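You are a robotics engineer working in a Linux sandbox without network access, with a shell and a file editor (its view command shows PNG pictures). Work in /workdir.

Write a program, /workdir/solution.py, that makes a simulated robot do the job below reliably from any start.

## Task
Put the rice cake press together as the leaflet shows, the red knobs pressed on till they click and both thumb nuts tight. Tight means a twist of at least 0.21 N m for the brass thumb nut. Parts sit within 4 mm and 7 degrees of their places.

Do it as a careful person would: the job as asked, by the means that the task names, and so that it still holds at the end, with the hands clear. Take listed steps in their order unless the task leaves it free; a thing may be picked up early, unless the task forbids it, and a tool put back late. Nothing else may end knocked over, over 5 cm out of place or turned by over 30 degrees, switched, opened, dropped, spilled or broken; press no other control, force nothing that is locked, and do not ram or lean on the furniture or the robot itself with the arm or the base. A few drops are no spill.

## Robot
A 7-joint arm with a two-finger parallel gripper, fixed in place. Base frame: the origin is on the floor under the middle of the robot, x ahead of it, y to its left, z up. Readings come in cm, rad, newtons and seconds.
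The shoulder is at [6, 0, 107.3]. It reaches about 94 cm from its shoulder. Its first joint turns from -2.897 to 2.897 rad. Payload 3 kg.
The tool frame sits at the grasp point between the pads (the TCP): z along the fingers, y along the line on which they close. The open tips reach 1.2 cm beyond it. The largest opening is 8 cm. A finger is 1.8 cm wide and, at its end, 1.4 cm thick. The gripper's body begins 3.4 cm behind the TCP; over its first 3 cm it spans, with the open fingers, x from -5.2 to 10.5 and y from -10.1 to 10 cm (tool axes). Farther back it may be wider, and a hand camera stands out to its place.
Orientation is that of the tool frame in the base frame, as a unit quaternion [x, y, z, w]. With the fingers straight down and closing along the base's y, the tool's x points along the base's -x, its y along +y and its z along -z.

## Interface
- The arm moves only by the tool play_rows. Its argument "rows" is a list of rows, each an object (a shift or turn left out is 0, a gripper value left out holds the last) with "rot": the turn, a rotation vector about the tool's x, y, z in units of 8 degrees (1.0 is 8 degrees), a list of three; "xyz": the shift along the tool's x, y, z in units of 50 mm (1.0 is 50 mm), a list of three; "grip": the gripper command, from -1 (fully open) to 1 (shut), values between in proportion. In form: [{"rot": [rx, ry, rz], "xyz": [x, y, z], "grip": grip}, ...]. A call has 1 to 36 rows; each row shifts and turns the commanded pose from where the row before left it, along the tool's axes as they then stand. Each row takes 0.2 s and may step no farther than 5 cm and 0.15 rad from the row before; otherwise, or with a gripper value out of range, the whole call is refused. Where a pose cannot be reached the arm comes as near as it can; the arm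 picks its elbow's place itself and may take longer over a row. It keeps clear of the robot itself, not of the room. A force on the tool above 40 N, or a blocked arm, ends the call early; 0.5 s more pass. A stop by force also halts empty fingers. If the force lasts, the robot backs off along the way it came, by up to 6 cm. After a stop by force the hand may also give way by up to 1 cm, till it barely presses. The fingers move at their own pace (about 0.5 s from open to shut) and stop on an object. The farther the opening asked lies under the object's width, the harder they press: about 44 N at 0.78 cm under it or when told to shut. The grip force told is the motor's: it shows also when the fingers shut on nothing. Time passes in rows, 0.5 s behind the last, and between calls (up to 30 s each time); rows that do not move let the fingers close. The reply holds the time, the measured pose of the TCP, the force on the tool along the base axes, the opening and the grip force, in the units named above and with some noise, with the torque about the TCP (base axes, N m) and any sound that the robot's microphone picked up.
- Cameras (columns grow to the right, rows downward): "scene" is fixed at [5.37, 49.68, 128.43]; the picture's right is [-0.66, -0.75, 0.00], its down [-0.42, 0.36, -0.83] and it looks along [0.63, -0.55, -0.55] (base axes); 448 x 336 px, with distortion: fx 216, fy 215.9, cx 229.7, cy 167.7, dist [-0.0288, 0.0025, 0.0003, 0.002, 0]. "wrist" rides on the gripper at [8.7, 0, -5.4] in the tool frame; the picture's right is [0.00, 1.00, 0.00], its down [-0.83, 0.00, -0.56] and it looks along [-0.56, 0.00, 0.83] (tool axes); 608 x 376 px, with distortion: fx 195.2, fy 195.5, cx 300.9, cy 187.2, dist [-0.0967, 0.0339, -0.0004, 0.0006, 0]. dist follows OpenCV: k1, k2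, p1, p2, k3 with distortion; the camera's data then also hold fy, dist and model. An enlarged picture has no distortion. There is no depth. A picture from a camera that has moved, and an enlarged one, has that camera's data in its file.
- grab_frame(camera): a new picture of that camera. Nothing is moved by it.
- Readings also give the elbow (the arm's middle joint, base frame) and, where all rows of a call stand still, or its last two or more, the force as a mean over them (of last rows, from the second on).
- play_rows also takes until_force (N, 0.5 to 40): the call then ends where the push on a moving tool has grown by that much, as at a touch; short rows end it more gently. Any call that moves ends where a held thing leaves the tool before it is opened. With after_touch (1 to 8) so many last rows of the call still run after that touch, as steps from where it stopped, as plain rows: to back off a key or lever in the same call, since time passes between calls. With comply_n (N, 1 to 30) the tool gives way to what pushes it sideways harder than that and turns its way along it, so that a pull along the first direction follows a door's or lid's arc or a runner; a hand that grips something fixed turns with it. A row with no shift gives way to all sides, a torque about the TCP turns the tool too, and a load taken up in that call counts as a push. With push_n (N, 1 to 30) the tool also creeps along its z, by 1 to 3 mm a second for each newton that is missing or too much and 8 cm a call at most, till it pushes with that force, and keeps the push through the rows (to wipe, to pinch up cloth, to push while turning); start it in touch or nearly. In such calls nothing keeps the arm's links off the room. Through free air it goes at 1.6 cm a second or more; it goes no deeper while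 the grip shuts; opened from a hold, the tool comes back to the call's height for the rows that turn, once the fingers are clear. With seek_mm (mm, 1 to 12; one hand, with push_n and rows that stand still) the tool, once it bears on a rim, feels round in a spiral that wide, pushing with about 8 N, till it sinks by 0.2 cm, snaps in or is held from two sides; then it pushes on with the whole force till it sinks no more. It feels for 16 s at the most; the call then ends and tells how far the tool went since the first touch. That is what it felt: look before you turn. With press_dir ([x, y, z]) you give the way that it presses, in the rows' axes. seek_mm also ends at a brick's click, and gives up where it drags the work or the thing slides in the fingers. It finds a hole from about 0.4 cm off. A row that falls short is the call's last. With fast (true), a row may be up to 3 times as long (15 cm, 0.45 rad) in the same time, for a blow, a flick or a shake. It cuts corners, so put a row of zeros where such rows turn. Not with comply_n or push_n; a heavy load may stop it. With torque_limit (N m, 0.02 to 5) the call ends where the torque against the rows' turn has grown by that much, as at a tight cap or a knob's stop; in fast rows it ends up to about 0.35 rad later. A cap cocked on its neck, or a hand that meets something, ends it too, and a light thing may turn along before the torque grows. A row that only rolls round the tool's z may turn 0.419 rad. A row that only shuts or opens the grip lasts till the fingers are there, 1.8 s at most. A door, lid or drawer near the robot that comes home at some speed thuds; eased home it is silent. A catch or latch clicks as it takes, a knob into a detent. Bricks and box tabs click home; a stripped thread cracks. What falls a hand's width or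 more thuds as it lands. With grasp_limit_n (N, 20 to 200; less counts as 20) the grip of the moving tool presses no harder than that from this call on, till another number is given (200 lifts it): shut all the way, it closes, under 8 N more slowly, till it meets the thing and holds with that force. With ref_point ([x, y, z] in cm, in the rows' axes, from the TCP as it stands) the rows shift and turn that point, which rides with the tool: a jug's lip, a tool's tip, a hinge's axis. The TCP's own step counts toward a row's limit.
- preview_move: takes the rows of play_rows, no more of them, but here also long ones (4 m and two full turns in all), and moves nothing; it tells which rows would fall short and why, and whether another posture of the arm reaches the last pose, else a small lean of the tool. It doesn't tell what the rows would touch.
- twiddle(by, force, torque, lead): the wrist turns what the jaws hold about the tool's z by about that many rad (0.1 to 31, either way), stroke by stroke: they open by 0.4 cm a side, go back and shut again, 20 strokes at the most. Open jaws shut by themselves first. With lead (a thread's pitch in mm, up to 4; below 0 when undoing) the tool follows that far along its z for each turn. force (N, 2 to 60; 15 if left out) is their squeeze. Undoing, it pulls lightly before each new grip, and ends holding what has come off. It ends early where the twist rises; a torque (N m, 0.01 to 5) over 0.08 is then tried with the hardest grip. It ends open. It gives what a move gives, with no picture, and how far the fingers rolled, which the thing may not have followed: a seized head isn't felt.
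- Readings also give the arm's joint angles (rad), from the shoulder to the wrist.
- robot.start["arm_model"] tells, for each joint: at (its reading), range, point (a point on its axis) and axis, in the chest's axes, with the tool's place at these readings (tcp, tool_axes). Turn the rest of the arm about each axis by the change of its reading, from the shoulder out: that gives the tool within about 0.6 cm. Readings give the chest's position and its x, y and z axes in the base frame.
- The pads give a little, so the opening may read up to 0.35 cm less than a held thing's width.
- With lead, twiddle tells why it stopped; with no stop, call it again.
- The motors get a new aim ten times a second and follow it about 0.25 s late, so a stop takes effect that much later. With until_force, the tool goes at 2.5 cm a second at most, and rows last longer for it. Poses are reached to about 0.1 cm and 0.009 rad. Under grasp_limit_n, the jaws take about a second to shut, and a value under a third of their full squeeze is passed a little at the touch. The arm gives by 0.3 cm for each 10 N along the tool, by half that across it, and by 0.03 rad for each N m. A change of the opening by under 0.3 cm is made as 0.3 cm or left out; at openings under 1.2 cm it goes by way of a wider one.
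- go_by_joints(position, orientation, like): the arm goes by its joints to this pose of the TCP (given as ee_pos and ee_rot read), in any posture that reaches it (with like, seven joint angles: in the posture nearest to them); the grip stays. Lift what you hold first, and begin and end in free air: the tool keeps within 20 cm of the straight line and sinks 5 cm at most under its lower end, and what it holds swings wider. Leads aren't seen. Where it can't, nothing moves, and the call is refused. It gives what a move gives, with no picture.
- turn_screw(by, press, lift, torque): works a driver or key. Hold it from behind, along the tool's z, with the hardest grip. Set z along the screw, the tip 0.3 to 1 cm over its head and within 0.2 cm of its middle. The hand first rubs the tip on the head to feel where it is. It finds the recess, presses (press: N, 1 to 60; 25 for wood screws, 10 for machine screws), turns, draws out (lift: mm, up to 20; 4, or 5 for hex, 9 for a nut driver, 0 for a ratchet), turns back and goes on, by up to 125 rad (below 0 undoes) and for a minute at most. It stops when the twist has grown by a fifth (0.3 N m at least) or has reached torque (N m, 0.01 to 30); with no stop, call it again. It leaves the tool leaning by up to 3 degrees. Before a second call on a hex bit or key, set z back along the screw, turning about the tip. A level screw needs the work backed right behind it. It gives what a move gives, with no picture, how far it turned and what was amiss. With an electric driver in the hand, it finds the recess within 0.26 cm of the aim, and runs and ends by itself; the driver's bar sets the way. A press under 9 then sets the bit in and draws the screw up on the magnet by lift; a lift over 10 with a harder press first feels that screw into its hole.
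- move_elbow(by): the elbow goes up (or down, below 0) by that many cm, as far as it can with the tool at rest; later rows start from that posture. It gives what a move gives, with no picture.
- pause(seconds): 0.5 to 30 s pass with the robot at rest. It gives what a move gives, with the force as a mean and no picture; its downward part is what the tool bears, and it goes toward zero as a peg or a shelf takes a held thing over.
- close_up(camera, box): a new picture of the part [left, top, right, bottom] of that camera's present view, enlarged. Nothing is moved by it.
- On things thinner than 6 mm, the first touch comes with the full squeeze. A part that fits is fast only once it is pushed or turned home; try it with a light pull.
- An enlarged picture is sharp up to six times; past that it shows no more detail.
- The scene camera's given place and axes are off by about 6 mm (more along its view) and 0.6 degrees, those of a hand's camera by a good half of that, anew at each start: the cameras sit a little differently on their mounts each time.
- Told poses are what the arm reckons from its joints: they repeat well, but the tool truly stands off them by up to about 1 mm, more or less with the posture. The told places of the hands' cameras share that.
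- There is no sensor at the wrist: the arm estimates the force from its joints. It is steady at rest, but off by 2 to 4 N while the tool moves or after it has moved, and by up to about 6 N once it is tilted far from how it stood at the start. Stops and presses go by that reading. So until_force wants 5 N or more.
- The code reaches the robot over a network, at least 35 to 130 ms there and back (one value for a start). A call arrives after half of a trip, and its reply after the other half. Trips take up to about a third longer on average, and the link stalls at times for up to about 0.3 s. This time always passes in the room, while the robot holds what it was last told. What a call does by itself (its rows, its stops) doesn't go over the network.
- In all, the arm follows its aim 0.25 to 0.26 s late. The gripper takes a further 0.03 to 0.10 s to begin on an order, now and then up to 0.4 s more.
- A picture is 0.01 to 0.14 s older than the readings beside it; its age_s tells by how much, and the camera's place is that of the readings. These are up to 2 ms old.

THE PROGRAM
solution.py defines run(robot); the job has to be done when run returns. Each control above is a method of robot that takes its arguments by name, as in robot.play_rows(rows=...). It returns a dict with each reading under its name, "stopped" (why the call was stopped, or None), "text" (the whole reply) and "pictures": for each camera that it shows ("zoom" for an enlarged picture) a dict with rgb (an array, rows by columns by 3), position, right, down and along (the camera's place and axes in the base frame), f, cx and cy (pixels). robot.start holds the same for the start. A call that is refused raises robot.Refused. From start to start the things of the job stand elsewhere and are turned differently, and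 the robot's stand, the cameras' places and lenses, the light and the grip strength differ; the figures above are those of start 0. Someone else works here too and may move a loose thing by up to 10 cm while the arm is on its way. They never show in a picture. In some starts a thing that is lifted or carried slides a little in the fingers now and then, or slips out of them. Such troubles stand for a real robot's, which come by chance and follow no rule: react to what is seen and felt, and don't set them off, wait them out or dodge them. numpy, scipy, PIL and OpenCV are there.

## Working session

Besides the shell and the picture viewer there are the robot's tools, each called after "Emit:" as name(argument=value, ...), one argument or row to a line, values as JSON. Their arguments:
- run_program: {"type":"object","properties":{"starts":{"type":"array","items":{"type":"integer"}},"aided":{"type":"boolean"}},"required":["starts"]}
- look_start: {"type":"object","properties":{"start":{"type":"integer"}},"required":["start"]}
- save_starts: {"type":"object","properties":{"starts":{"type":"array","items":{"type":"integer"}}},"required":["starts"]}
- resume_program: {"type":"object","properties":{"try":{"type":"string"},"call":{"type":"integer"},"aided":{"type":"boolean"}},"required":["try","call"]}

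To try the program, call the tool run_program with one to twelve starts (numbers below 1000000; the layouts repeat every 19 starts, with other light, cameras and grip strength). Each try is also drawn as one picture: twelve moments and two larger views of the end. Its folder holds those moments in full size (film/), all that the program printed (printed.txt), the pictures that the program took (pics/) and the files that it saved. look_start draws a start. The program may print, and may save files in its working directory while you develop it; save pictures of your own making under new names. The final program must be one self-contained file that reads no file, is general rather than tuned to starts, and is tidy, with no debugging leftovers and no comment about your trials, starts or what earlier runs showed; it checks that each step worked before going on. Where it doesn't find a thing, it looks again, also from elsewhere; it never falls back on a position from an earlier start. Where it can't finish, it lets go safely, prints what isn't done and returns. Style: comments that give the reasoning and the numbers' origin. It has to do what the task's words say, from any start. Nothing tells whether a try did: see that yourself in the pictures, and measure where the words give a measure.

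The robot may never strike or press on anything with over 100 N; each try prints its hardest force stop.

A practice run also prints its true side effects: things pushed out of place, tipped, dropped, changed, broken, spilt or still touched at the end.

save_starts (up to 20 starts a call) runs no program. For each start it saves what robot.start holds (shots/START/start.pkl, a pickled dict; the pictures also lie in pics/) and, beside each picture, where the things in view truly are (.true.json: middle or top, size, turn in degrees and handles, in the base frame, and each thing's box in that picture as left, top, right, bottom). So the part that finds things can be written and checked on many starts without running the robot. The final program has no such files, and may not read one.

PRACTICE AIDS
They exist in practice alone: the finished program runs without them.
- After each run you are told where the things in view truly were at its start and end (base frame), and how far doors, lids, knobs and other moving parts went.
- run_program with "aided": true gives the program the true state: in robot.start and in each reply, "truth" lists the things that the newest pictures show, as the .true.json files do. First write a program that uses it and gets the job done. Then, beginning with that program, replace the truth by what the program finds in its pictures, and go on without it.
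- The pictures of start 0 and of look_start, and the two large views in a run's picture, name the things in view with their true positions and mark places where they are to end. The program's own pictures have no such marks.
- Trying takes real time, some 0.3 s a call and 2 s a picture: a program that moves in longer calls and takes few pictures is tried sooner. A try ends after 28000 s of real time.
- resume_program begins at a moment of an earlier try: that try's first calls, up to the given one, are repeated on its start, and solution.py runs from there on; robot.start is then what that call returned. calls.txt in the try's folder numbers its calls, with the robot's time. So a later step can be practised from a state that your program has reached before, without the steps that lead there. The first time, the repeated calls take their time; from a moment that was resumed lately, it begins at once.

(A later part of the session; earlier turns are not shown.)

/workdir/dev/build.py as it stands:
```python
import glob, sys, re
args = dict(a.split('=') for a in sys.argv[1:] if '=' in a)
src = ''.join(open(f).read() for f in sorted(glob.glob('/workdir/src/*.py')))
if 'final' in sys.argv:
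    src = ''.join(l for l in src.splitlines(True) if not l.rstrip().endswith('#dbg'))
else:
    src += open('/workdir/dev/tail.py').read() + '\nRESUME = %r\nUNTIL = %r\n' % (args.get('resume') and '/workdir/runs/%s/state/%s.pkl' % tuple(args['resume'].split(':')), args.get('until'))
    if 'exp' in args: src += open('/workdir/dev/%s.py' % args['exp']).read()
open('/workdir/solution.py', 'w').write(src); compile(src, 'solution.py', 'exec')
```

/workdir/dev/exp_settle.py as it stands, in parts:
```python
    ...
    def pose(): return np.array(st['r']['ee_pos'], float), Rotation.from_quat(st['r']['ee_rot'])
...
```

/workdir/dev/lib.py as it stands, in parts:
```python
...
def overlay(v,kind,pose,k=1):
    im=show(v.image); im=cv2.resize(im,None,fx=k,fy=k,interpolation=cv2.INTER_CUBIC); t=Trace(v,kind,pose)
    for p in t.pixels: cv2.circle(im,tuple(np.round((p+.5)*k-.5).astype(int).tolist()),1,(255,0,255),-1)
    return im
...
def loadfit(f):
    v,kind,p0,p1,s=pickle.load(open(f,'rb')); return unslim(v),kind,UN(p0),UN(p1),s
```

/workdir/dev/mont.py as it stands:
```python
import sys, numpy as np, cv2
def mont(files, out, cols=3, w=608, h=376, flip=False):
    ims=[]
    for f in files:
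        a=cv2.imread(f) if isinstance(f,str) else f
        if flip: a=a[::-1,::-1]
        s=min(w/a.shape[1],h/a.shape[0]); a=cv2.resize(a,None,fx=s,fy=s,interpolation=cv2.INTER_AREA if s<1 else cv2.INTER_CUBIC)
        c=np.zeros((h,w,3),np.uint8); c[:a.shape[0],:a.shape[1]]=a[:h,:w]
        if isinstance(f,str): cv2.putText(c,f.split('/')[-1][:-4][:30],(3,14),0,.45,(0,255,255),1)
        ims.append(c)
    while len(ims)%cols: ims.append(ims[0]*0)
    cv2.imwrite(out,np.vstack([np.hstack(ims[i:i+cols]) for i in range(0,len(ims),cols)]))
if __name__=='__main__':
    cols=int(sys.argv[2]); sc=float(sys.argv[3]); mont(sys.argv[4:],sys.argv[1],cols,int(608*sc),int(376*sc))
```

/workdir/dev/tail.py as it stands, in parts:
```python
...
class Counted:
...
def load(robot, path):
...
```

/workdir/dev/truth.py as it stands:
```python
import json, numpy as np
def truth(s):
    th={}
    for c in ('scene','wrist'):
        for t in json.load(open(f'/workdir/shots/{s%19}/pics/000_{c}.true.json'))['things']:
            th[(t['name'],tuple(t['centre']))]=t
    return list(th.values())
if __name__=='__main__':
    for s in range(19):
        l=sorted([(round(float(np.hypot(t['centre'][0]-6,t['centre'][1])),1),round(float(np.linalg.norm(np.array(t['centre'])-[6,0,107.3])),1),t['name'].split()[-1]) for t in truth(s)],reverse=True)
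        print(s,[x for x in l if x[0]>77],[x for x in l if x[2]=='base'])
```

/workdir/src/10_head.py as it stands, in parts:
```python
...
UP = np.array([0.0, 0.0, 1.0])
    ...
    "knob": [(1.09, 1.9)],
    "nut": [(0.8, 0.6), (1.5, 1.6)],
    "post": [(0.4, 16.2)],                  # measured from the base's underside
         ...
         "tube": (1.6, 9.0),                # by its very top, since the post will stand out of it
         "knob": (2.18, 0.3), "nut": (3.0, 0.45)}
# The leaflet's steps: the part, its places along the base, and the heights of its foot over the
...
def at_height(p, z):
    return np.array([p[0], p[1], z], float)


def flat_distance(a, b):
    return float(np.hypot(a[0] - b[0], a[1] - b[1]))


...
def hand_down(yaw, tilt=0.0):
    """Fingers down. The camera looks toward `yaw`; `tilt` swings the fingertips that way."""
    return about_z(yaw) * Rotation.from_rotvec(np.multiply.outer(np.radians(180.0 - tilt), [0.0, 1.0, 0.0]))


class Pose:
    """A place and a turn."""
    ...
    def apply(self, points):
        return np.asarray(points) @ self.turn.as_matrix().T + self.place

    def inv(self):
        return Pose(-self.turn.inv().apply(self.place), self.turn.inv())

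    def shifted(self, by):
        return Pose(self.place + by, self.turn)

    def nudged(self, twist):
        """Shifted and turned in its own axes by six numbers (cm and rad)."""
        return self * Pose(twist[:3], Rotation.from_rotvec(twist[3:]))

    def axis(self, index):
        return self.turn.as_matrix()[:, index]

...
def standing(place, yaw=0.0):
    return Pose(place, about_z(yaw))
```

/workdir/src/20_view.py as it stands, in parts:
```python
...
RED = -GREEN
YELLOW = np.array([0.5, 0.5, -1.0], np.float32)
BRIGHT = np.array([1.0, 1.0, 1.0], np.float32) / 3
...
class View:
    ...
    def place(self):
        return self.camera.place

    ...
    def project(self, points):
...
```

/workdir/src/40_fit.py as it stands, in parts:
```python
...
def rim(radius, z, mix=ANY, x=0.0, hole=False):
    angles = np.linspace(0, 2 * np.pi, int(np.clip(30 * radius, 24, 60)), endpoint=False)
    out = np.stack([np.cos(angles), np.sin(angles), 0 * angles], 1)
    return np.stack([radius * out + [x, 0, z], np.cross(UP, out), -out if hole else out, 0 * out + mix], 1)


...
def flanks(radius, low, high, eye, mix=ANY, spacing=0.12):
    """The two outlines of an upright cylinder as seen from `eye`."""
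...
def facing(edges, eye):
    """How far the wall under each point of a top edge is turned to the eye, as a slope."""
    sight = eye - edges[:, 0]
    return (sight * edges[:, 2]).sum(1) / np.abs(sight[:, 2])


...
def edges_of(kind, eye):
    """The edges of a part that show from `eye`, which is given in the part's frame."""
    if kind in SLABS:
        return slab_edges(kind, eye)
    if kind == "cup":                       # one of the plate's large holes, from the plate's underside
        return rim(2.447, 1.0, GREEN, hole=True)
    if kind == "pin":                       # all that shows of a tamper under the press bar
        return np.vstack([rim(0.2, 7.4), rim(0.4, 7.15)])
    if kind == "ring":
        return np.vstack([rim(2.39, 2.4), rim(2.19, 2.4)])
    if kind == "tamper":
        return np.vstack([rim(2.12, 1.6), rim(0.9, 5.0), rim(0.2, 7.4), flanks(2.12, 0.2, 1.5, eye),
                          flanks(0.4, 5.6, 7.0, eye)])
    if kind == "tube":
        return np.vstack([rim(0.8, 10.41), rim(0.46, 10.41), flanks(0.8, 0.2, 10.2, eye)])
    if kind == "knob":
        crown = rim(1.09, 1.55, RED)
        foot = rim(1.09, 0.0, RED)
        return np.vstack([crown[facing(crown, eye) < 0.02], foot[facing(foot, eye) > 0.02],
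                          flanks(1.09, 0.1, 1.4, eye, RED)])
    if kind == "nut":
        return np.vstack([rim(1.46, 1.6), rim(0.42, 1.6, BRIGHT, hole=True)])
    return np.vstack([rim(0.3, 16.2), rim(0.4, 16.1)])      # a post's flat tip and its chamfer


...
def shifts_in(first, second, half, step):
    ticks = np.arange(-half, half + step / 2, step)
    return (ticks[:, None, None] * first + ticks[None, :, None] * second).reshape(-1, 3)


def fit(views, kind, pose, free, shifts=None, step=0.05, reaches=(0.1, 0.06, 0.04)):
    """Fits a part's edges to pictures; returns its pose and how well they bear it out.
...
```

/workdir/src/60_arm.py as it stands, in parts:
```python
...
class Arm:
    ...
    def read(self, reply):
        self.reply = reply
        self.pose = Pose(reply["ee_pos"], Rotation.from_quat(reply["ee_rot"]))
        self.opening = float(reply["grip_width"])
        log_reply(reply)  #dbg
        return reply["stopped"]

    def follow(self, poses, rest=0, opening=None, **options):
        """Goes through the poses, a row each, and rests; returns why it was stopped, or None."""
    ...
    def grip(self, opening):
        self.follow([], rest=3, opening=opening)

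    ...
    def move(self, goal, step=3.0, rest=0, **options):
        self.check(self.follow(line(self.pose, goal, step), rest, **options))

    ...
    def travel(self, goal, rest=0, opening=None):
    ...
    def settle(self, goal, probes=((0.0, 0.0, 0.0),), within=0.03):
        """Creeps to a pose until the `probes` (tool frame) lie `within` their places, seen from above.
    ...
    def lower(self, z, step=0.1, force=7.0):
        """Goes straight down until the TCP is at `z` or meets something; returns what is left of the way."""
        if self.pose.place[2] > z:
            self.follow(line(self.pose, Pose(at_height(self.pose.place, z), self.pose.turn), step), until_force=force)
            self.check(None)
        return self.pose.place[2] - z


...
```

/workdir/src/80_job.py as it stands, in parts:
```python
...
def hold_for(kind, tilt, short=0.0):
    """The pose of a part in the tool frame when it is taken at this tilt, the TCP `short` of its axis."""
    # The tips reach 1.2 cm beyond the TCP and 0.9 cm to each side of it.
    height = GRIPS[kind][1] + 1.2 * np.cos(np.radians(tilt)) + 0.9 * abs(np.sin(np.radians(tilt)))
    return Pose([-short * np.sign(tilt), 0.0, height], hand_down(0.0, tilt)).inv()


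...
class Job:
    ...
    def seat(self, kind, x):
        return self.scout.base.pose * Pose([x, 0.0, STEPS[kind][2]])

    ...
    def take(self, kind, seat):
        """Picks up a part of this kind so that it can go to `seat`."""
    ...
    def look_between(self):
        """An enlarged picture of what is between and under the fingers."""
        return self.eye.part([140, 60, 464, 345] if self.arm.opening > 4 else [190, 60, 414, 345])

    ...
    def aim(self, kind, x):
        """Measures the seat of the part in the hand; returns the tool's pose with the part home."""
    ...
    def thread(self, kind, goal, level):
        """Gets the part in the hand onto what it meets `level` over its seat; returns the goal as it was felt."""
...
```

View /workdir/runs/026_start13/post.png

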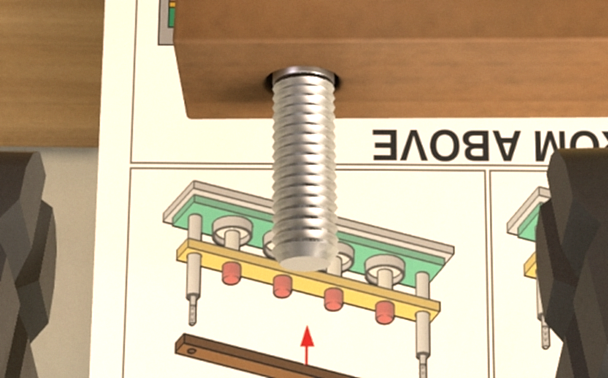

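```bash
cd /workdir && python3 - <<'E'
p='src/10_head.py'; s=open(p).read()
s=s.replace('"nut": [(0.8, 0.6), (1.5, 1.6)]','"nut": [(0.8, 0.6), (1.43, 1.6)]').replace('"nut": (3.0, 0.45)','"nut": (2.83, 0.45)')
open(p,'w').write(s)
p='src/40_fit.py'; s=open(p).read()
s=s.replace('rim(1.46, 1.6), rim(0.42, 1.6, BRIGHT, hole=True)','rim(1.4, 1.6), rim(0.4, 1.6, BRIGHT, hole=True)')
open(p,'w').write(s)
E
cat > dev/e1.py <<'E'
def png(name, v): cv2.imwrite(name+'.png', (v.image*np.array([160,120,76])).clip(0,255).astype(np.uint8)[...,::-1])
def run(robot):
    robot = Counted(robot)
    job = load(robot, '/workdir/runs/025_start13/state/nut1.pkl')
    arm, eye, base = job.arm, job.eye, job.scout.base.pose
    def nut(tag):
        r = robot.grab_frame(camera='wrist')
        t = r['truth']; t = t['things'] if isinstance(t, dict) else t
        n = [(x['centre'], x['yaw'], x.get('tilt'), x['size']) for x in t if 'nut' in x['name'] and flat_distance(x['centre'], arm.pose.place) < 3]
        v = job.look_between(); e = standing(at_height(seat.place, 88.0), arm.pose.yaw)
        p, s = fit([v], 'nut', e, (2,), np.arange(-1.4, 1.4, 0.03)[:, None] * UP)
        print(tag, round(arm.pose.place[2] - goal.place[2], 2), n, 'fit', round(p.place[2] - 87, 2), round(s, 2), arm.reply['stopped'], arm.reply.get('fingers rolled'), arm.reply.get('strokes'), round(arm.reply['t']), arm.pose.place[:2] - goal.place[:2])
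    job.take('nut', job.seat('nut', 15.2))
    goal = job.aim('nut', 15.2); seat = goal * arm.hold
    arm.travel(goal.shifted(3.2 * UP)); job.thread('nut', goal, 2.2); nut('threaded')
    arm.lower(goal.place[2], 0.07, 6.0); nut('lowered')
    for by in (6.28, 6.28, 12.0, 12.0, 12.0):
        arm.read(robot.twiddle(by=by, force=15.0, torque=0.35, lead=2.0)); nut('tw')
        if arm.reply['stopped']: break
    arm.load = None
    arm.settle(standing(seat.place, base.yaw+180) * hold_for('nut', 0).inv()); arm.grip(0); start = arm.pose; nut('regrip')
    for i in range(1, 5):
        arm.follow([start.nudged(np.array([0,0,0,0,0,0.12*i]))], rest=3); print(arm.reply['moment'][2], arm.reply.get('heard')); nut('turn')
E
python3 dev/build.py exp=e1
```

```text
(no output)
```

Emit:
resume_program(
  try="025_start13",
  call=494,
  aided=true,
)

```text
start 13: the program crashed; ended at 911 s after 0 calls; force stops 0; side effects: none; picture: runs/027_start13/film.png
truly, at the start (base frame, cm): press base middle [45.3, 38.5, 81.1], turned -42.0 degrees; green mould plate middle [38.7, 29.7, 73.5], turned -48.0 degrees; yellow press bar middle [33.4, 24.9, 73.6], turned -45.0 degrees; wooden top bar middle [28.8, 20.9, 73.6], turned -49.0 degrees; steel mould ring middle [12.3, 37.7, 74.2], turned -161.0 degrees; white tamper middle [52.3, 12.7, 76.7], turned 137.0 degrees; steel mould ring middle [3.1, 46.6, 74.2], turned -162.0 degrees; white tamper middle [64.9, 18.2, 76.7], turned 81.0 degrees; steel mould ring middle [10.1, 54.5, 74.2], turned 140.0 degrees; white tamper middle [59.0, 3.9, 76.7], turned -40.0 degrees; steel mould ring middle [18.4, 49.2, 74.2], turned -15.0 degrees; white tamper middle [70.6, 9.2, 76.7], turned 52.0 degrees; guide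 tube middle [22.3, 58.6, 79.4], turned -13.0 degrees; guide tube middle [28.1, 57.2, 79.4], turned -13.0 degrees; red knob middle [54.3, 6.8, 73.9], turned -149.0 degrees; red knob middle [56.1, 19.0, 73.9], turned 107.0 degrees
truly, at the end (base frame, cm): press base middle [45.3, 38.5, 81.1], turned -42.0 degrees; green mould plate middle [45.3, 38.6, 74.8], turned -42.0 degrees; yellow press bar middle [45.3, 38.5, 79.9], turned -43.0 degrees; wooden top bar middle [45.3, 38.5, 86.4], turned -42.0 degrees; steel mould ring middle [37.8, 45.3, 75.5], turned -48.0 degrees; white tamper middle [37.9, 45.4, 78.0], turned 167.0 degrees; steel mould ring middle [42.8, 40.9, 75.5], turned 121.0 degrees; white tamper middle [47.7, 36.2, 78.0], turned 111.0 degrees; steel mould ring middle [52.8, 31.6, 75.5], turned -29.0 degrees; white tamper middle [42.8, 41.0, 78.0], turned -4.0 degrees; steel mould ring middle [47.8, 36.2, 75.5], turned -3.0 degrees; white tamper middle [52.8, 31.6, 78.0], turned 83.0 degrees; guide tube middle [34.1, 48.8, 80.5], turned -26.0 degrees; guide tube middle [56.6, 28.4, 80.5], turned -55.0 degrees; red knob middle [37.9, 45.4, 81.5], turned -47.0 degrees; red knob middle [42.8, 41.0, 81.5], turned 124.0 degrees
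Traceback (most recent call last):
  File "solution.py", line 1561, in run
    job.take('nut', job.seat('nut', 15.2))
    ~~~~~~~~^^^^^^^^^^^^^^^^^^^^^^^^^^^^^^
  File "solution.py", line 1274, in take
    raise Trouble(f"the hand cannot get at any {kind}")
<run_path>.Trouble: the hand cannot get at any nut
```

```bash
cd /workdir && sed -i "s/nut1.pkl/nut0.pkl/; s/'nut', 15.2/'nut', -15.2/g" dev/e1.py && python3 dev/build.py exp=e1
```

```text
(no output)
```

Emit:
resume_program(
  try="025_start13",
  call=465,
  aided=true,
)

```text
start 13: the program ran to its end; ended at 902 s after 53 calls; force stops 0; side effects: pr nut0 is still touched; picture: runs/028_start13/film.png
truly, at the start (base frame, cm): press base middle [45.3, 38.5, 81.1], turned -42.0 degrees; green mould plate middle [38.7, 29.7, 73.5], turned -48.0 degrees; yellow press bar middle [33.4, 24.9, 73.6], turned -45.0 degrees; wooden top bar middle [28.8, 20.9, 73.6], turned -49.0 degrees; steel mould ring middle [12.3, 37.7, 74.2], turned -161.0 degrees; white tamper middle [52.3, 12.7, 76.7], turned 137.0 degrees; steel mould ring middle [3.1, 46.6, 74.2], turned -162.0 degrees; white tamper middle [64.9, 18.2, 76.7], turned 81.0 degrees; steel mould ring middle [10.1, 54.5, 74.2], turned 140.0 degrees; white tamper middle [59.0, 3.9, 76.7], turned -40.0 degrees; steel mould ring middle [18.4, 49.2, 74.2], turned -15.0 degrees; white tamper middle [70.6, 9.2, 76.7], turned 52.0 degrees; guide tube middle [22.3, 58.6, 79.4], turned -13.0 degrees; guide tube middle [28.1, 57.2, 79.4], turned -13.0 degrees; red knob middle [54.3, 6.8, 73.9], turned -149.0 degrees; red knob middle [56.1, 19.0, 73.9], turned 107.0 degrees
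truly, at the end (base frame, cm): press base middle [45.3, 38.5, 81.1], turned -42.0 degrees; green mould plate middle [45.3, 38.5, 74.8], turned -42.0 degrees; yellow press bar middle [45.3, 38.5, 79.9], turned -42.0 degrees; wooden top bar middle [45.3, 38.5, 86.4], turned -42.0 degrees; steel mould ring middle [37.8, 45.3, 75.5], turned -48.0 degrees; white tamper middle [37.8, 45.3, 78.0], turned 167.0 degrees; steel mould ring middle [42.8, 40.9, 75.5], turned 121.0 degrees; white tamper middle [47.7, 36.1, 78.0], turned 111.0 degrees; steel mould ring middle [52.8, 31.6, 75.5], turned -29.0 degrees; white tamper middle [42.8, 40.9, 78.0], turned -4.0 degrees; steel mould ring middle [47.8, 36.2, 75.5], turned -2.0 degrees; white tamper middle [52.7, 31.6, 78.0], turned 83.0 degrees; guide tube middle [34.0, 48.7, 80.5], turned -26.0 degrees; guide tube middle [56.5, 28.3, 80.5], turned -55.0 degrees; red knob middle [37.8, 45.3, 81.5], turned -47.0 degrees; red knob middle [42.8, 40.9, 81.5], turned 124.0 degrees
threaded 1.82 [] fit 1.77 0.8 None None None 717 [0.01 0.04]
lowered 0.79 [] fit 0.73 0.74 stopped in row 16: the force on the tool changed by as much as was asked; the commanded pose now lies on the row's line, as far along as the tool got None None 721 [-0.02  0.02]
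tw 0.65 [] fit 0.58 0.53 None 6.283 3 741 [-0.06  0.03]
tw 0.48 [] fit 0.95 0.21 None 6.283 4 777 [-0.03  0.03]
tw 0.3 [] fit 0.65 0.18 None 12.008 5 818 [-0.04  0.01]
tw 0.01 [] fit -0.03 0.56 None 12.008 5 866 [-0.01  0.02]
tw 0.0 [] fit -0.16 0.41 the twist at the wrist rose to the torque asked for 1.623 3 890 [-0.07 -0.  ]
regrip 0.0 [] fit 0.94 0.29 None None None 894 [-0.02 -0.02]
0.21 None
turn 0.0 [] fit 1.65 0.27 None None None 896 [-0.03 -0.02]
0.19 None
turn 0.0 [] fit 0.97 0.35 None None None 898 [-0.02 -0.04]
-0.09 None
turn -0.01 [] fit -0.0 0.36 None None None 900 [-0.03 -0.04]
-0.33 None
turn -0.03 [] fit -0.01 0.44 None None None 901 [-0.04 -0.01]
```

```bash
cd /workdir && grep -n twiddle runs/028_start13/calls.txt | tail -2; cat > dev/e1.py <<'E'
def run(robot):
    robot = Counted(robot)
    job = load(robot, '/workdir/runs/025_start13/state/nut0.pkl')
    arm, eye, base = job.arm, job.eye, job.scout.base.pose
    here = arm.pose.place.copy()
    tool = Pose(here, hand_down(base.yaw+180))
    def nut(tag):
        arm.move(tool.shifted(12*UP), rest=2)
        out = []
        for c in ('wrist', 'scene'):
            t = robot.grab_frame(camera=c)['truth']; t = t['things'] if isinstance(t, dict) else t
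            out += [(x['centre'], x['yaw']) for x in t if 'nut' in x['name'] and flat_distance(x['centre'], here) < 3]
        print(tag, out); arm.move(tool, 2.0, rest=1); arm.settle(tool, within=0.04)
    def sweep(sign, n=8, d=0.06):
        out = []
        for i in range(1, n+1):
            arm.follow([tool.nudged(np.array([0,0,0,0,0,sign*d*i]))], rest=2); out.append(arm.reply['moment'][2])
        print('  sweep', sign, arm.opening, arm.reply['finger_force'], out, arm.reply.get('heard'))
    arm.move(tool); nut('start')
    sweep(1); arm.move(tool, rest=1)
    for k in range(2):
        arm.grip(0); sweep(1); arm.grip(4.2); arm.move(tool, rest=1); nut('after')
    sweep(-1); arm.move(tool, rest=1)
    arm.grip(0); sweep(-1); arm.grip(4.2); arm.move(tool, rest=1); nut('undone')
    arm.grip(0); sweep(1, 12, 0.08); arm.grip(4.2); arm.move(tool, rest=1); nut('redone')
E
python3 dev/build.py exp=e1
```

```text
495:495 866.4 s twiddle
498:498 889.9 s twiddle
```

Emit:
resume_program(
  try="028_start13",
  call=498,
  aided=true,
)

```text
start 13: the program ran to its end; ended at 1003 s after 94 calls; force stops 0; side effects: none; picture: runs/029_start13/film.png
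truly, at the start (base frame, cm): press base middle [45.3, 38.5, 81.1], turned -42.0 degrees; green mould plate middle [38.7, 29.7, 73.5], turned -48.0 degrees; yellow press bar middle [33.4, 24.9, 73.6], turned -45.0 degrees; wooden top bar middle [28.8, 20.9, 73.6], turned -49.0 degrees; steel mould ring middle [12.3, 37.7, 74.2], turned -161.0 degrees; white tamper middle [52.3, 12.7, 76.7], turned 137.0 degrees; steel mould ring middle [3.1, 46.6, 74.2], turned -162.0 degrees; white tamper middle [64.9, 18.2, 76.7], turned 81.0 degrees; steel mould ring middle [10.1, 54.5, 74.2], turned 140.0 degrees; white tamper middle [59.0, 3.9, 76.7], turned -40.0 degrees; steel mould ring middle [18.4, 49.2, 74.2], turned -15.0 degrees; white tamper middle [70.6, 9.2, 76.7], turned 52.0 degrees; guide tube middle [22.3, 58.6, 79.4], turned -13.0 degrees; guide tube middle [28.1, 57.2, 79.4], turned -13.0 degrees; red knob middle [54.3, 6.8, 73.9], turned -149.0 degrees; red knob middle [56.1, 19.0, 73.9], turned 107.0 degrees
truly, at the end (base frame, cm): press base middle [45.3, 38.5, 81.1], turned -42.0 degrees; green mould plate middle [45.3, 38.5, 74.8], turned -42.0 degrees; yellow press bar middle [45.3, 38.5, 79.9], turned -42.0 degrees; wooden top bar middle [45.3, 38.4, 86.4], turned -42.0 degrees; white tamper middle [47.7, 36.1, 78.0], turned 111.0 degrees; steel mould ring middle [52.8, 31.6, 75.5], turned -29.0 degrees; steel mould ring middle [47.8, 36.2, 75.5], turned -2.0 degrees; white tamper middle [52.7, 31.6, 78.0], turned 83.0 degrees; guide tube middle [56.5, 28.3, 80.5], turned -55.0 degrees; red knob middle [42.8, 40.9, 81.5], turned 124.0 degrees; red knob middle [47.7, 36.1, 81.5], turned 7.0 degrees; red knob middle [58.1, 37.8, 73.9], turned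 -146.0 degrees; brass thumb nut middle [34.0, 48.7, 87.8], turned 120.0 degrees; brass thumb nut middle [43.7, 52.7, 73.8], turned -17.0 degrees; peg board middle [25.2, 57.9, 75.0], turned -13.0 degrees; leaflet middle [60.6, 55.5, 86.3], turned -44.0 degrees
start [([34.0, 48.7, 87.8], 126.0), ([34.0, 48.7, 87.8], 126.0)]
  sweep 1 4.29 0.2 [-0.12, -0.11, -0.25, -0.26, -0.29, -0.23, -0.22, -0.14] None
  sweep 1 2.84 33.9 [0.37, 0.33, 0.38, 0.21, 0.32, 0.24, 0.04, -0.09] None
after [([34.0, 48.7, 87.8], 124.0), ([34.0, 48.7, 87.8], 124.0)]
  sweep 1 2.84 34.1 [0.44, 0.25, 0.14, 0.09, -0.05, -0.01, -0.12, -0.13] None
after [([34.0, 48.7, 87.8], 123.0), ([34.0, 48.7, 87.8], 123.0)]
  sweep -1 4.16 0.0 [0.14, 0.12, 0.17, 0.05, 0.03, -0.08, -0.16, -0.28] None
  sweep -1 2.74 34.0 [0.03, -0.25, -0.61, -0.37, -0.3, -0.29, -0.14, -0.11] None
undone [([34.0, 48.7, 87.8], 142.0), ([34.0, 48.7, 87.8], 142.0)]
  sweep 1 2.9 34.0 [-0.01, 0.05, -0.15, -0.04, -0.05, 0.12, 0.17, 0.48, 0.55, 0.19, 0.34, 0.25] None
redone [([34.0, 48.7, 87.8], 120.0), ([34.0, 48.7, 87.8], 120.0)]
```

```bash
cd /workdir && cat dev/t4.py dev/exp_survey.py | head -60; ls runs/010_start0 runs | head -80
```

```text
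from lib import *
log = pickle.load(open('/workdir/runs/009_start13/geo.pkl','rb'))
wood=np.median([wood_colour(l[2]['rgb']) for l in log[:30]],0)
vs=[mkview(l[2],None,M0,wood) for l in log[:30:3]]
m,pl,sup=calibrate(vs,M0,standing([38.7,29.7,73],-48)); print(m.place,sup)
ims=[]
for tag,kind,z,c in (('ring','ring',73,None),('tamper','tamper',73,None),('tube','tube',74.2,None),('knob','knob',73,None),('post','post',73,None),('yellow','press bar',73,([33.4,24.9,73],-45)),('wooden','top bar',73,([28.8,20.9,73],-49))):
    for l in [l for l in log if l[0]==tag]:
        v=mkview(l[2],None,m,wood); t0=time.time()
        p0=standing(at_height(l[1],z)+[.2,-.3,0]) if c is None else standing(np.array(c[0])+[.2,-.2,0],c[1])
        p,s=fit([v],kind,p0,(0,1) if c is None else (0,1,5),shifts_in(heading(0),heading(90),.8,.05))
        print(kind,p.place,round(p.yaw,2),round(s,2),round(time.time()-t0,2)); ims.append(overlay(v,kind,p))
mont(ims[:22],'/workdir/v/a.png',4,456,284)
import pickle
def run(robot):
    import sys; sys.path.insert(0, '/workdir/dev')
    a = Arm(robot); log = []
    g = [t for t in robot.start['truth'] if 'green' in t['name']][0]
    yaw = g['yaw'] + 90; n = np.array([np.cos(np.radians(yaw)), np.sin(np.radians(yaw)), 0])
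    if n[:2] @ g['centre'][:2] < 0: n = -n
    yaw = np.degrees(np.arctan2(n[1], n[0])); u = np.array([-n[1], n[0], 0]); c = np.array(g['centre'])
    def rest(): a.last = robot.play_rows(rows=[dict(xyz=[0,0,0])] * 2)
    def keep(tag, p): p['rgb'] = np.array(p['rgb']); log.append((tag, p, {k: v for k, v in a.last.items() if k not in ('pictures', 'truth')}))
    a.go([a.p[0], a.p[1], 108])
    for du in (-40, -20, 0, 20, 40):
        R = down(yaw, -12)
        p = c + du * u - 2 * n + [0, 0, 42] - R.apply([8.7, 0, -5.4])
        d = np.hypot(p[0] - 6, p[1])
        if d > 70: p[:2] = [6, 0] + (p[:2] - [6, 0]) * 70 / d
        a.go(p, R)
        keep('survey', robot.close_up(camera='wrist', box=[114, 8, 494, 243])['pictures']['zoom'])
    for y, tilt, back, h in ((-80,0,10,28),(-30,-25,0,28),(20,12,18,28),(70,-25,0,28),(120,0,10,28),(170,-15,2,28)):
        R = down(yaw + y, tilt)
        a.go(c + Rot.from_euler('z', yaw + y, degrees=True).apply([-back, 0, h]) - R.apply([8.7, 0, -5.4]), R); rest()
        keep('cal', zoom_at(a, c, 2.0))
    a.go(c + [0, 0, 27], down(yaw + 90))
    for du, dw, y in ((-30, 10, 60), (-30, -5, 0), (0, 10, 20), (30, 15, 60), (30, -5, 0)):
        R = down(yaw + y, -15)
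        p = c + du * u + dw * n + [0, 0, 28] - R.apply([8.7, 0, -5.4])
        d = np.hypot(p[0] - 6, p[1])
        if d > 70: p[:2] = [6, 0] + (p[:2] - [6, 0]) * 70 / d
        a.go(p, R)
        keep('wide', robot.grab_frame(camera='wrist')['pictures']['wrist'])
    pickle.dump(log, open('survey.pkl', 'wb'))
runs:
002_start1
003_start0
004_start0
005_start0
006_start0
007_start0
008_start9
009_start13
010_start0
010_start1
010_start11
010_start14
010_start15
010_start18
010_start3
010_start4
010_start5
010_start7
010_start8
010_start9
011_start0
012_start13
013_start13
014_start13
015_start13
016_start13
017_start13
018_start13
019_start13
020_start13
021_start13
022_start13
023_start13
024_start13
025_start13
026_start13
027_start13
028_start13
029_start13

runs/010_start0:
calls.txt
film
film.png
pics
printed.txt
solution.py
survey.pkl
```

```bash
cd /workdir/dev && cat > t5.py <<'E'
from lib import *
ims=[]
for f in sorted(glob.glob('/workdir/runs/02[23]*/fits/*knob.pkl')):
    if 'locate' in f: continue
    v,kind,p0,p1,s=loadfit(f)
    im=overlay(v,kind,p0,3); c=(v.project(p0.apply([0,0,1]))*3).astype(int)
    im=cv2.getRectSubPix(im,(300,300),(float(c[0]),float(c[1]))); cv2.putText(im,os.path.basename(f)[:14],(2,12),0,.45,(0,255,255)); ims.append(im)
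mont(ims[:12],'/workdir/v/a.png',4,300,300)
E
python3 t5.py
```

```text
(no output)
```

View /workdir/v/a.png

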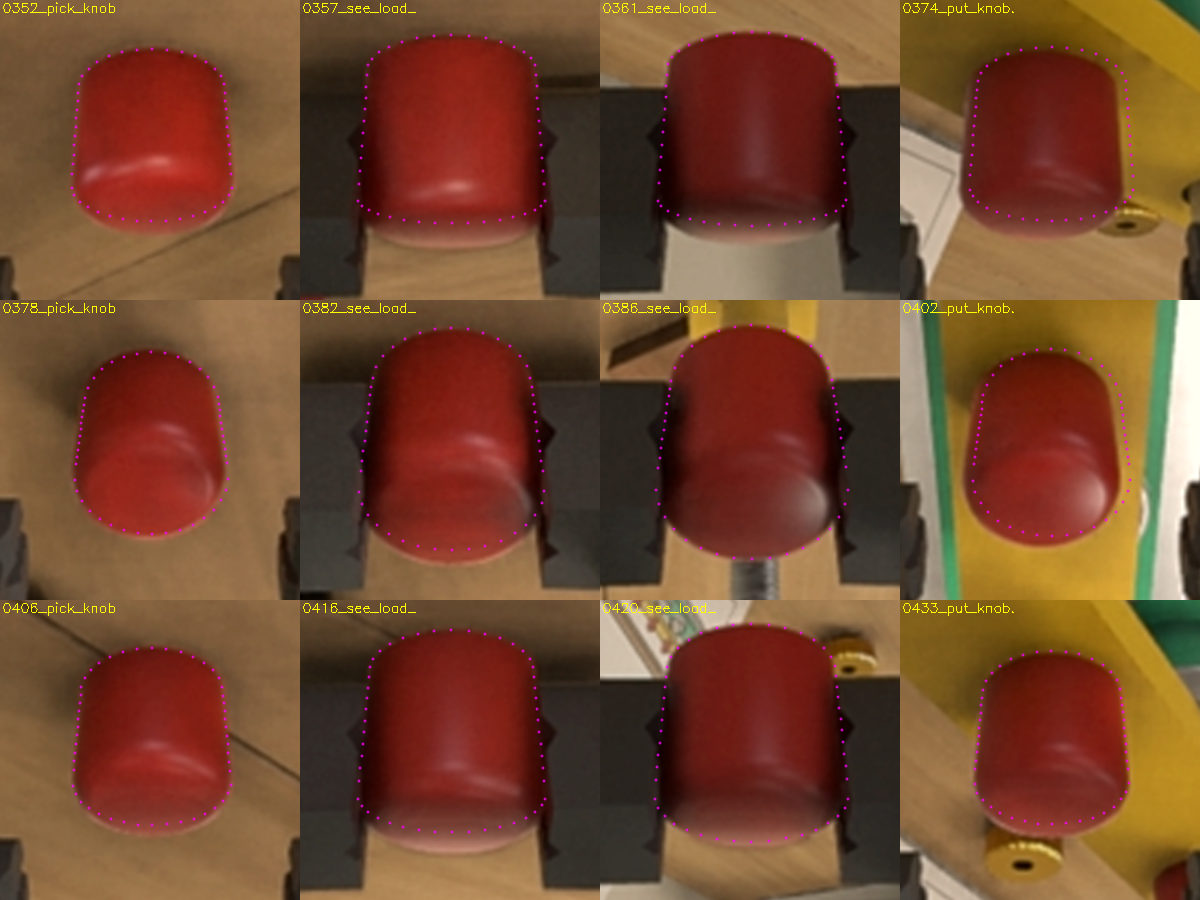

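```bash
cd /workdir && python3 - <<'E'
p='src/40_fit.py'; s=open(p).read()
s=s.replace('''        crown = rim(1.09, 1.55, RED)
        foot = rim(1.09, 0.0, RED)
        return np.vstack([crown[facing(crown, eye) < 0.02], foot[facing(foot, eye) > 0.02],
                          flanks(1.09, 0.1, 1.4, eye, RED)])
''','''        # Its top is rounded by 0.35 cm; the outline lies where the line of sight grazes that.
        crown, foot = rim(0.74, 1.55, RED), rim(1.07, 0.03, RED)
        crown = crown[facing(crown, eye) < 0.02]
        crown[:, 2] -= facing(crown, eye)[:, None] * UP
        crown[:, 2] /= np.linalg.norm(crown[:, 2], axis=1, keepdims=True)
        crown[:, 0] += 0.35 * crown[:, 2]
        return np.vstack([crown, crown, foot[facing(foot, eye) > 0.02], flanks(1.09, 0.1, 1.4, eye, RED)])
''')
s=s.replace('''    if kind == "tube":
        return np.vstack([rim(0.8, 10.41)''','''    if kind == "stem":                      # all that shows clearly of a tamper in its ring
        return np.vstack([rim(0.9, 5.0), rim(0.2, 7.4), flanks(0.9, 3.6, 4.9, eye), flanks(0.4, 5.6, 7.0, eye)])
    if kind == "tube":
        return np.vstack([rim(0.8, 10.41)''')
s=s.replace('''        return np.vstack([rim(1.4, 1.6), rim(0.4, 1.6, BRIGHT, hole=True)])
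''','''        return np.vstack([rim(1.4, 1.6), rim(0.4, 1.6, BRIGHT, hole=True)])
    if kind == "wheel":                     # a nut on its post, which fills the hole
        foot = rim(1.45, 0.62, YELLOW)
        return np.vstack([rim(1.42, 1.6), foot[facing(foot, eye) > 0.02], flanks(1.47, 0.7, 1.5, eye, YELLOW)])
''')
open(p,'w').write(s)
E
cd dev; cat > t5.py <<'E'
from lib import *
ims=[]
for f in sorted(glob.glob('/workdir/runs/02[23]*/fits/*knob.pkl')):
    v,kind,p0,p1,s=loadfit(f)
    if 'see_load' in f: p,s=fit([v],kind,p0,(0,1,2,4),shifts_in(p0.axis(0),p0.axis(2),.8,.05))
    else: p,s=fit([v],kind,p0,(0,1),shifts_in(X,Y,.5,.05))
    d=p0.inv()*p; print(os.path.basename(f),d.place,d.turn.as_rotvec(degrees=True)[1].round(1),round(s,2))
for f in sorted(glob.glob('/workdir/runs/021*/fits/*put_tamper.pkl')+glob.glob('/workdir/runs/025*/fits/*put_nut.pkl')):
    v,kind,p0,p1,s=loadfit(f); k={'tamper':'stem','nut':'wheel'}[kind]
    p0=standing(p0.place,v.tool.yaw)
    p,s=fit([v],k,p0,(1,2),shifts_in(p0.axis(1),UP,1.0,.05))
    d=p0.inv()*p; print(os.path.basename(f),d.place,round(s,2))
    im=overlay(v,k,p,3); c=(v.project(p0.apply([0,0,1 if kind=='nut' else 5]))*3).astype(int)
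    ims.append(cv2.getRectSubPix(im,(300,300),(float(c[0]),float(c[1]))))
for f in sorted(glob.glob('/workdir/runs/028*/fits/*nut_nut.pkl')):
    v,kind,p0,p1,s=loadfit(f); p0=standing(at_height(p0.place,87.0),v.tool.yaw)
    p,s=fit([v],'wheel',p0,(1,2),shifts_in(p0.axis(1),UP,1.0,.05)); print(os.path.basename(f),(p0.inv()*p).place,round(s,2))
    im=overlay(v,'wheel',p,2); c=(v.project(p0.apply([0,0,1]))*2).astype(int)
    ims.append(cv2.getRectSubPix(im,(300,300),(float(c[0]),float(c[1]))))
mont(ims[:12],'/workdir/v/a.png',4,300,300)
E
python3 t5.py
```

```text
0350_locate_knob.pkl [-0.055  0.001  0.   ] 0.0 1.0
0352_pick_knob.pkl [-0.062  0.017  0.   ] 0.0 1.0
0357_see_load_knob.pkl [ 0.07   0.001 -0.068] 0.6 0.9
0361_see_load_knob.pkl [ 0.045  0.001 -0.086] 1.4 0.77
0374_put_knob.pkl [ 0.04  -0.135  0.   ] 0.0 0.95
0376_locate_knob.pkl [-0.014 -0.014  0.   ] 0.0 1.0
0378_pick_knob.pkl [-0.106 -0.047  0.   ] 0.0 0.92
0382_see_load_knob.pkl [ 0.009  0.02  -0.029] -0.4 0.7
0386_see_load_knob.pkl [ 0.011 -0.014 -0.213] 7.5 0.75
0402_put_knob.pkl [ 0.014 -0.141  0.   ] 0.0 1.0
0404_locate_knob.pkl [-0.014 -0.051  0.   ] 0.0 1.0
0406_pick_knob.pkl [-0.08   0.005  0.   ] 0.0 0.93
0416_see_load_knob.pkl [ 0.009  0.016 -0.064] 0.9 0.69
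0420_see_load_knob.pkl [ 0.164  0.006 -0.22 ] 3.0 0.84
0433_put_knob.pkl [-0.014 -0.003  0.   ] 0.0 0.97
0188_put_tamper.pkl [-0.     0.018  0.093] 0.86
0209_put_tamper.pkl [ 0.     0.058 -0.034] 0.81
0236_put_tamper.pkl [-0.    -0.018 -0.016] 0.8
0260_put_tamper.pkl [-0.    -0.069  0.038] 0.88
0494_put_nut.pkl [ 0.     0.068 -0.071] 0.72
0482_nut_nut.pkl [-0.    -0.036  0.734] 0.33
0485_nut_nut.pkl [0.    0.016 0.707] 0.64
0488_nut_nut.pkl [-0.    -0.042  0.561] 0.58
0491_nut_nut.pkl [0.    0.021 0.445] 0.69
0494_nut_nut.pkl [ 0.    -0.002  0.186] 0.55
0497_nut_nut.pkl [ 0.     0.031 -0.036] 0.58
0500_nut_nut.pkl [-0.     0.066 -0.028] 0.66
0506_nut_nut.pkl [ 0.     0.08  -0.018] 0.59
0509_nut_nut.pkl [ 0.     0.025 -0.024] 0.57
0512_nut_nut.pkl [ 0.     0.048 -0.036] 0.56
0515_nut_nut.pkl [ 0.     0.069 -0.033] 0.58
0518_nut_nut.pkl [-0.     0.042 -0.04 ] 0.57
```

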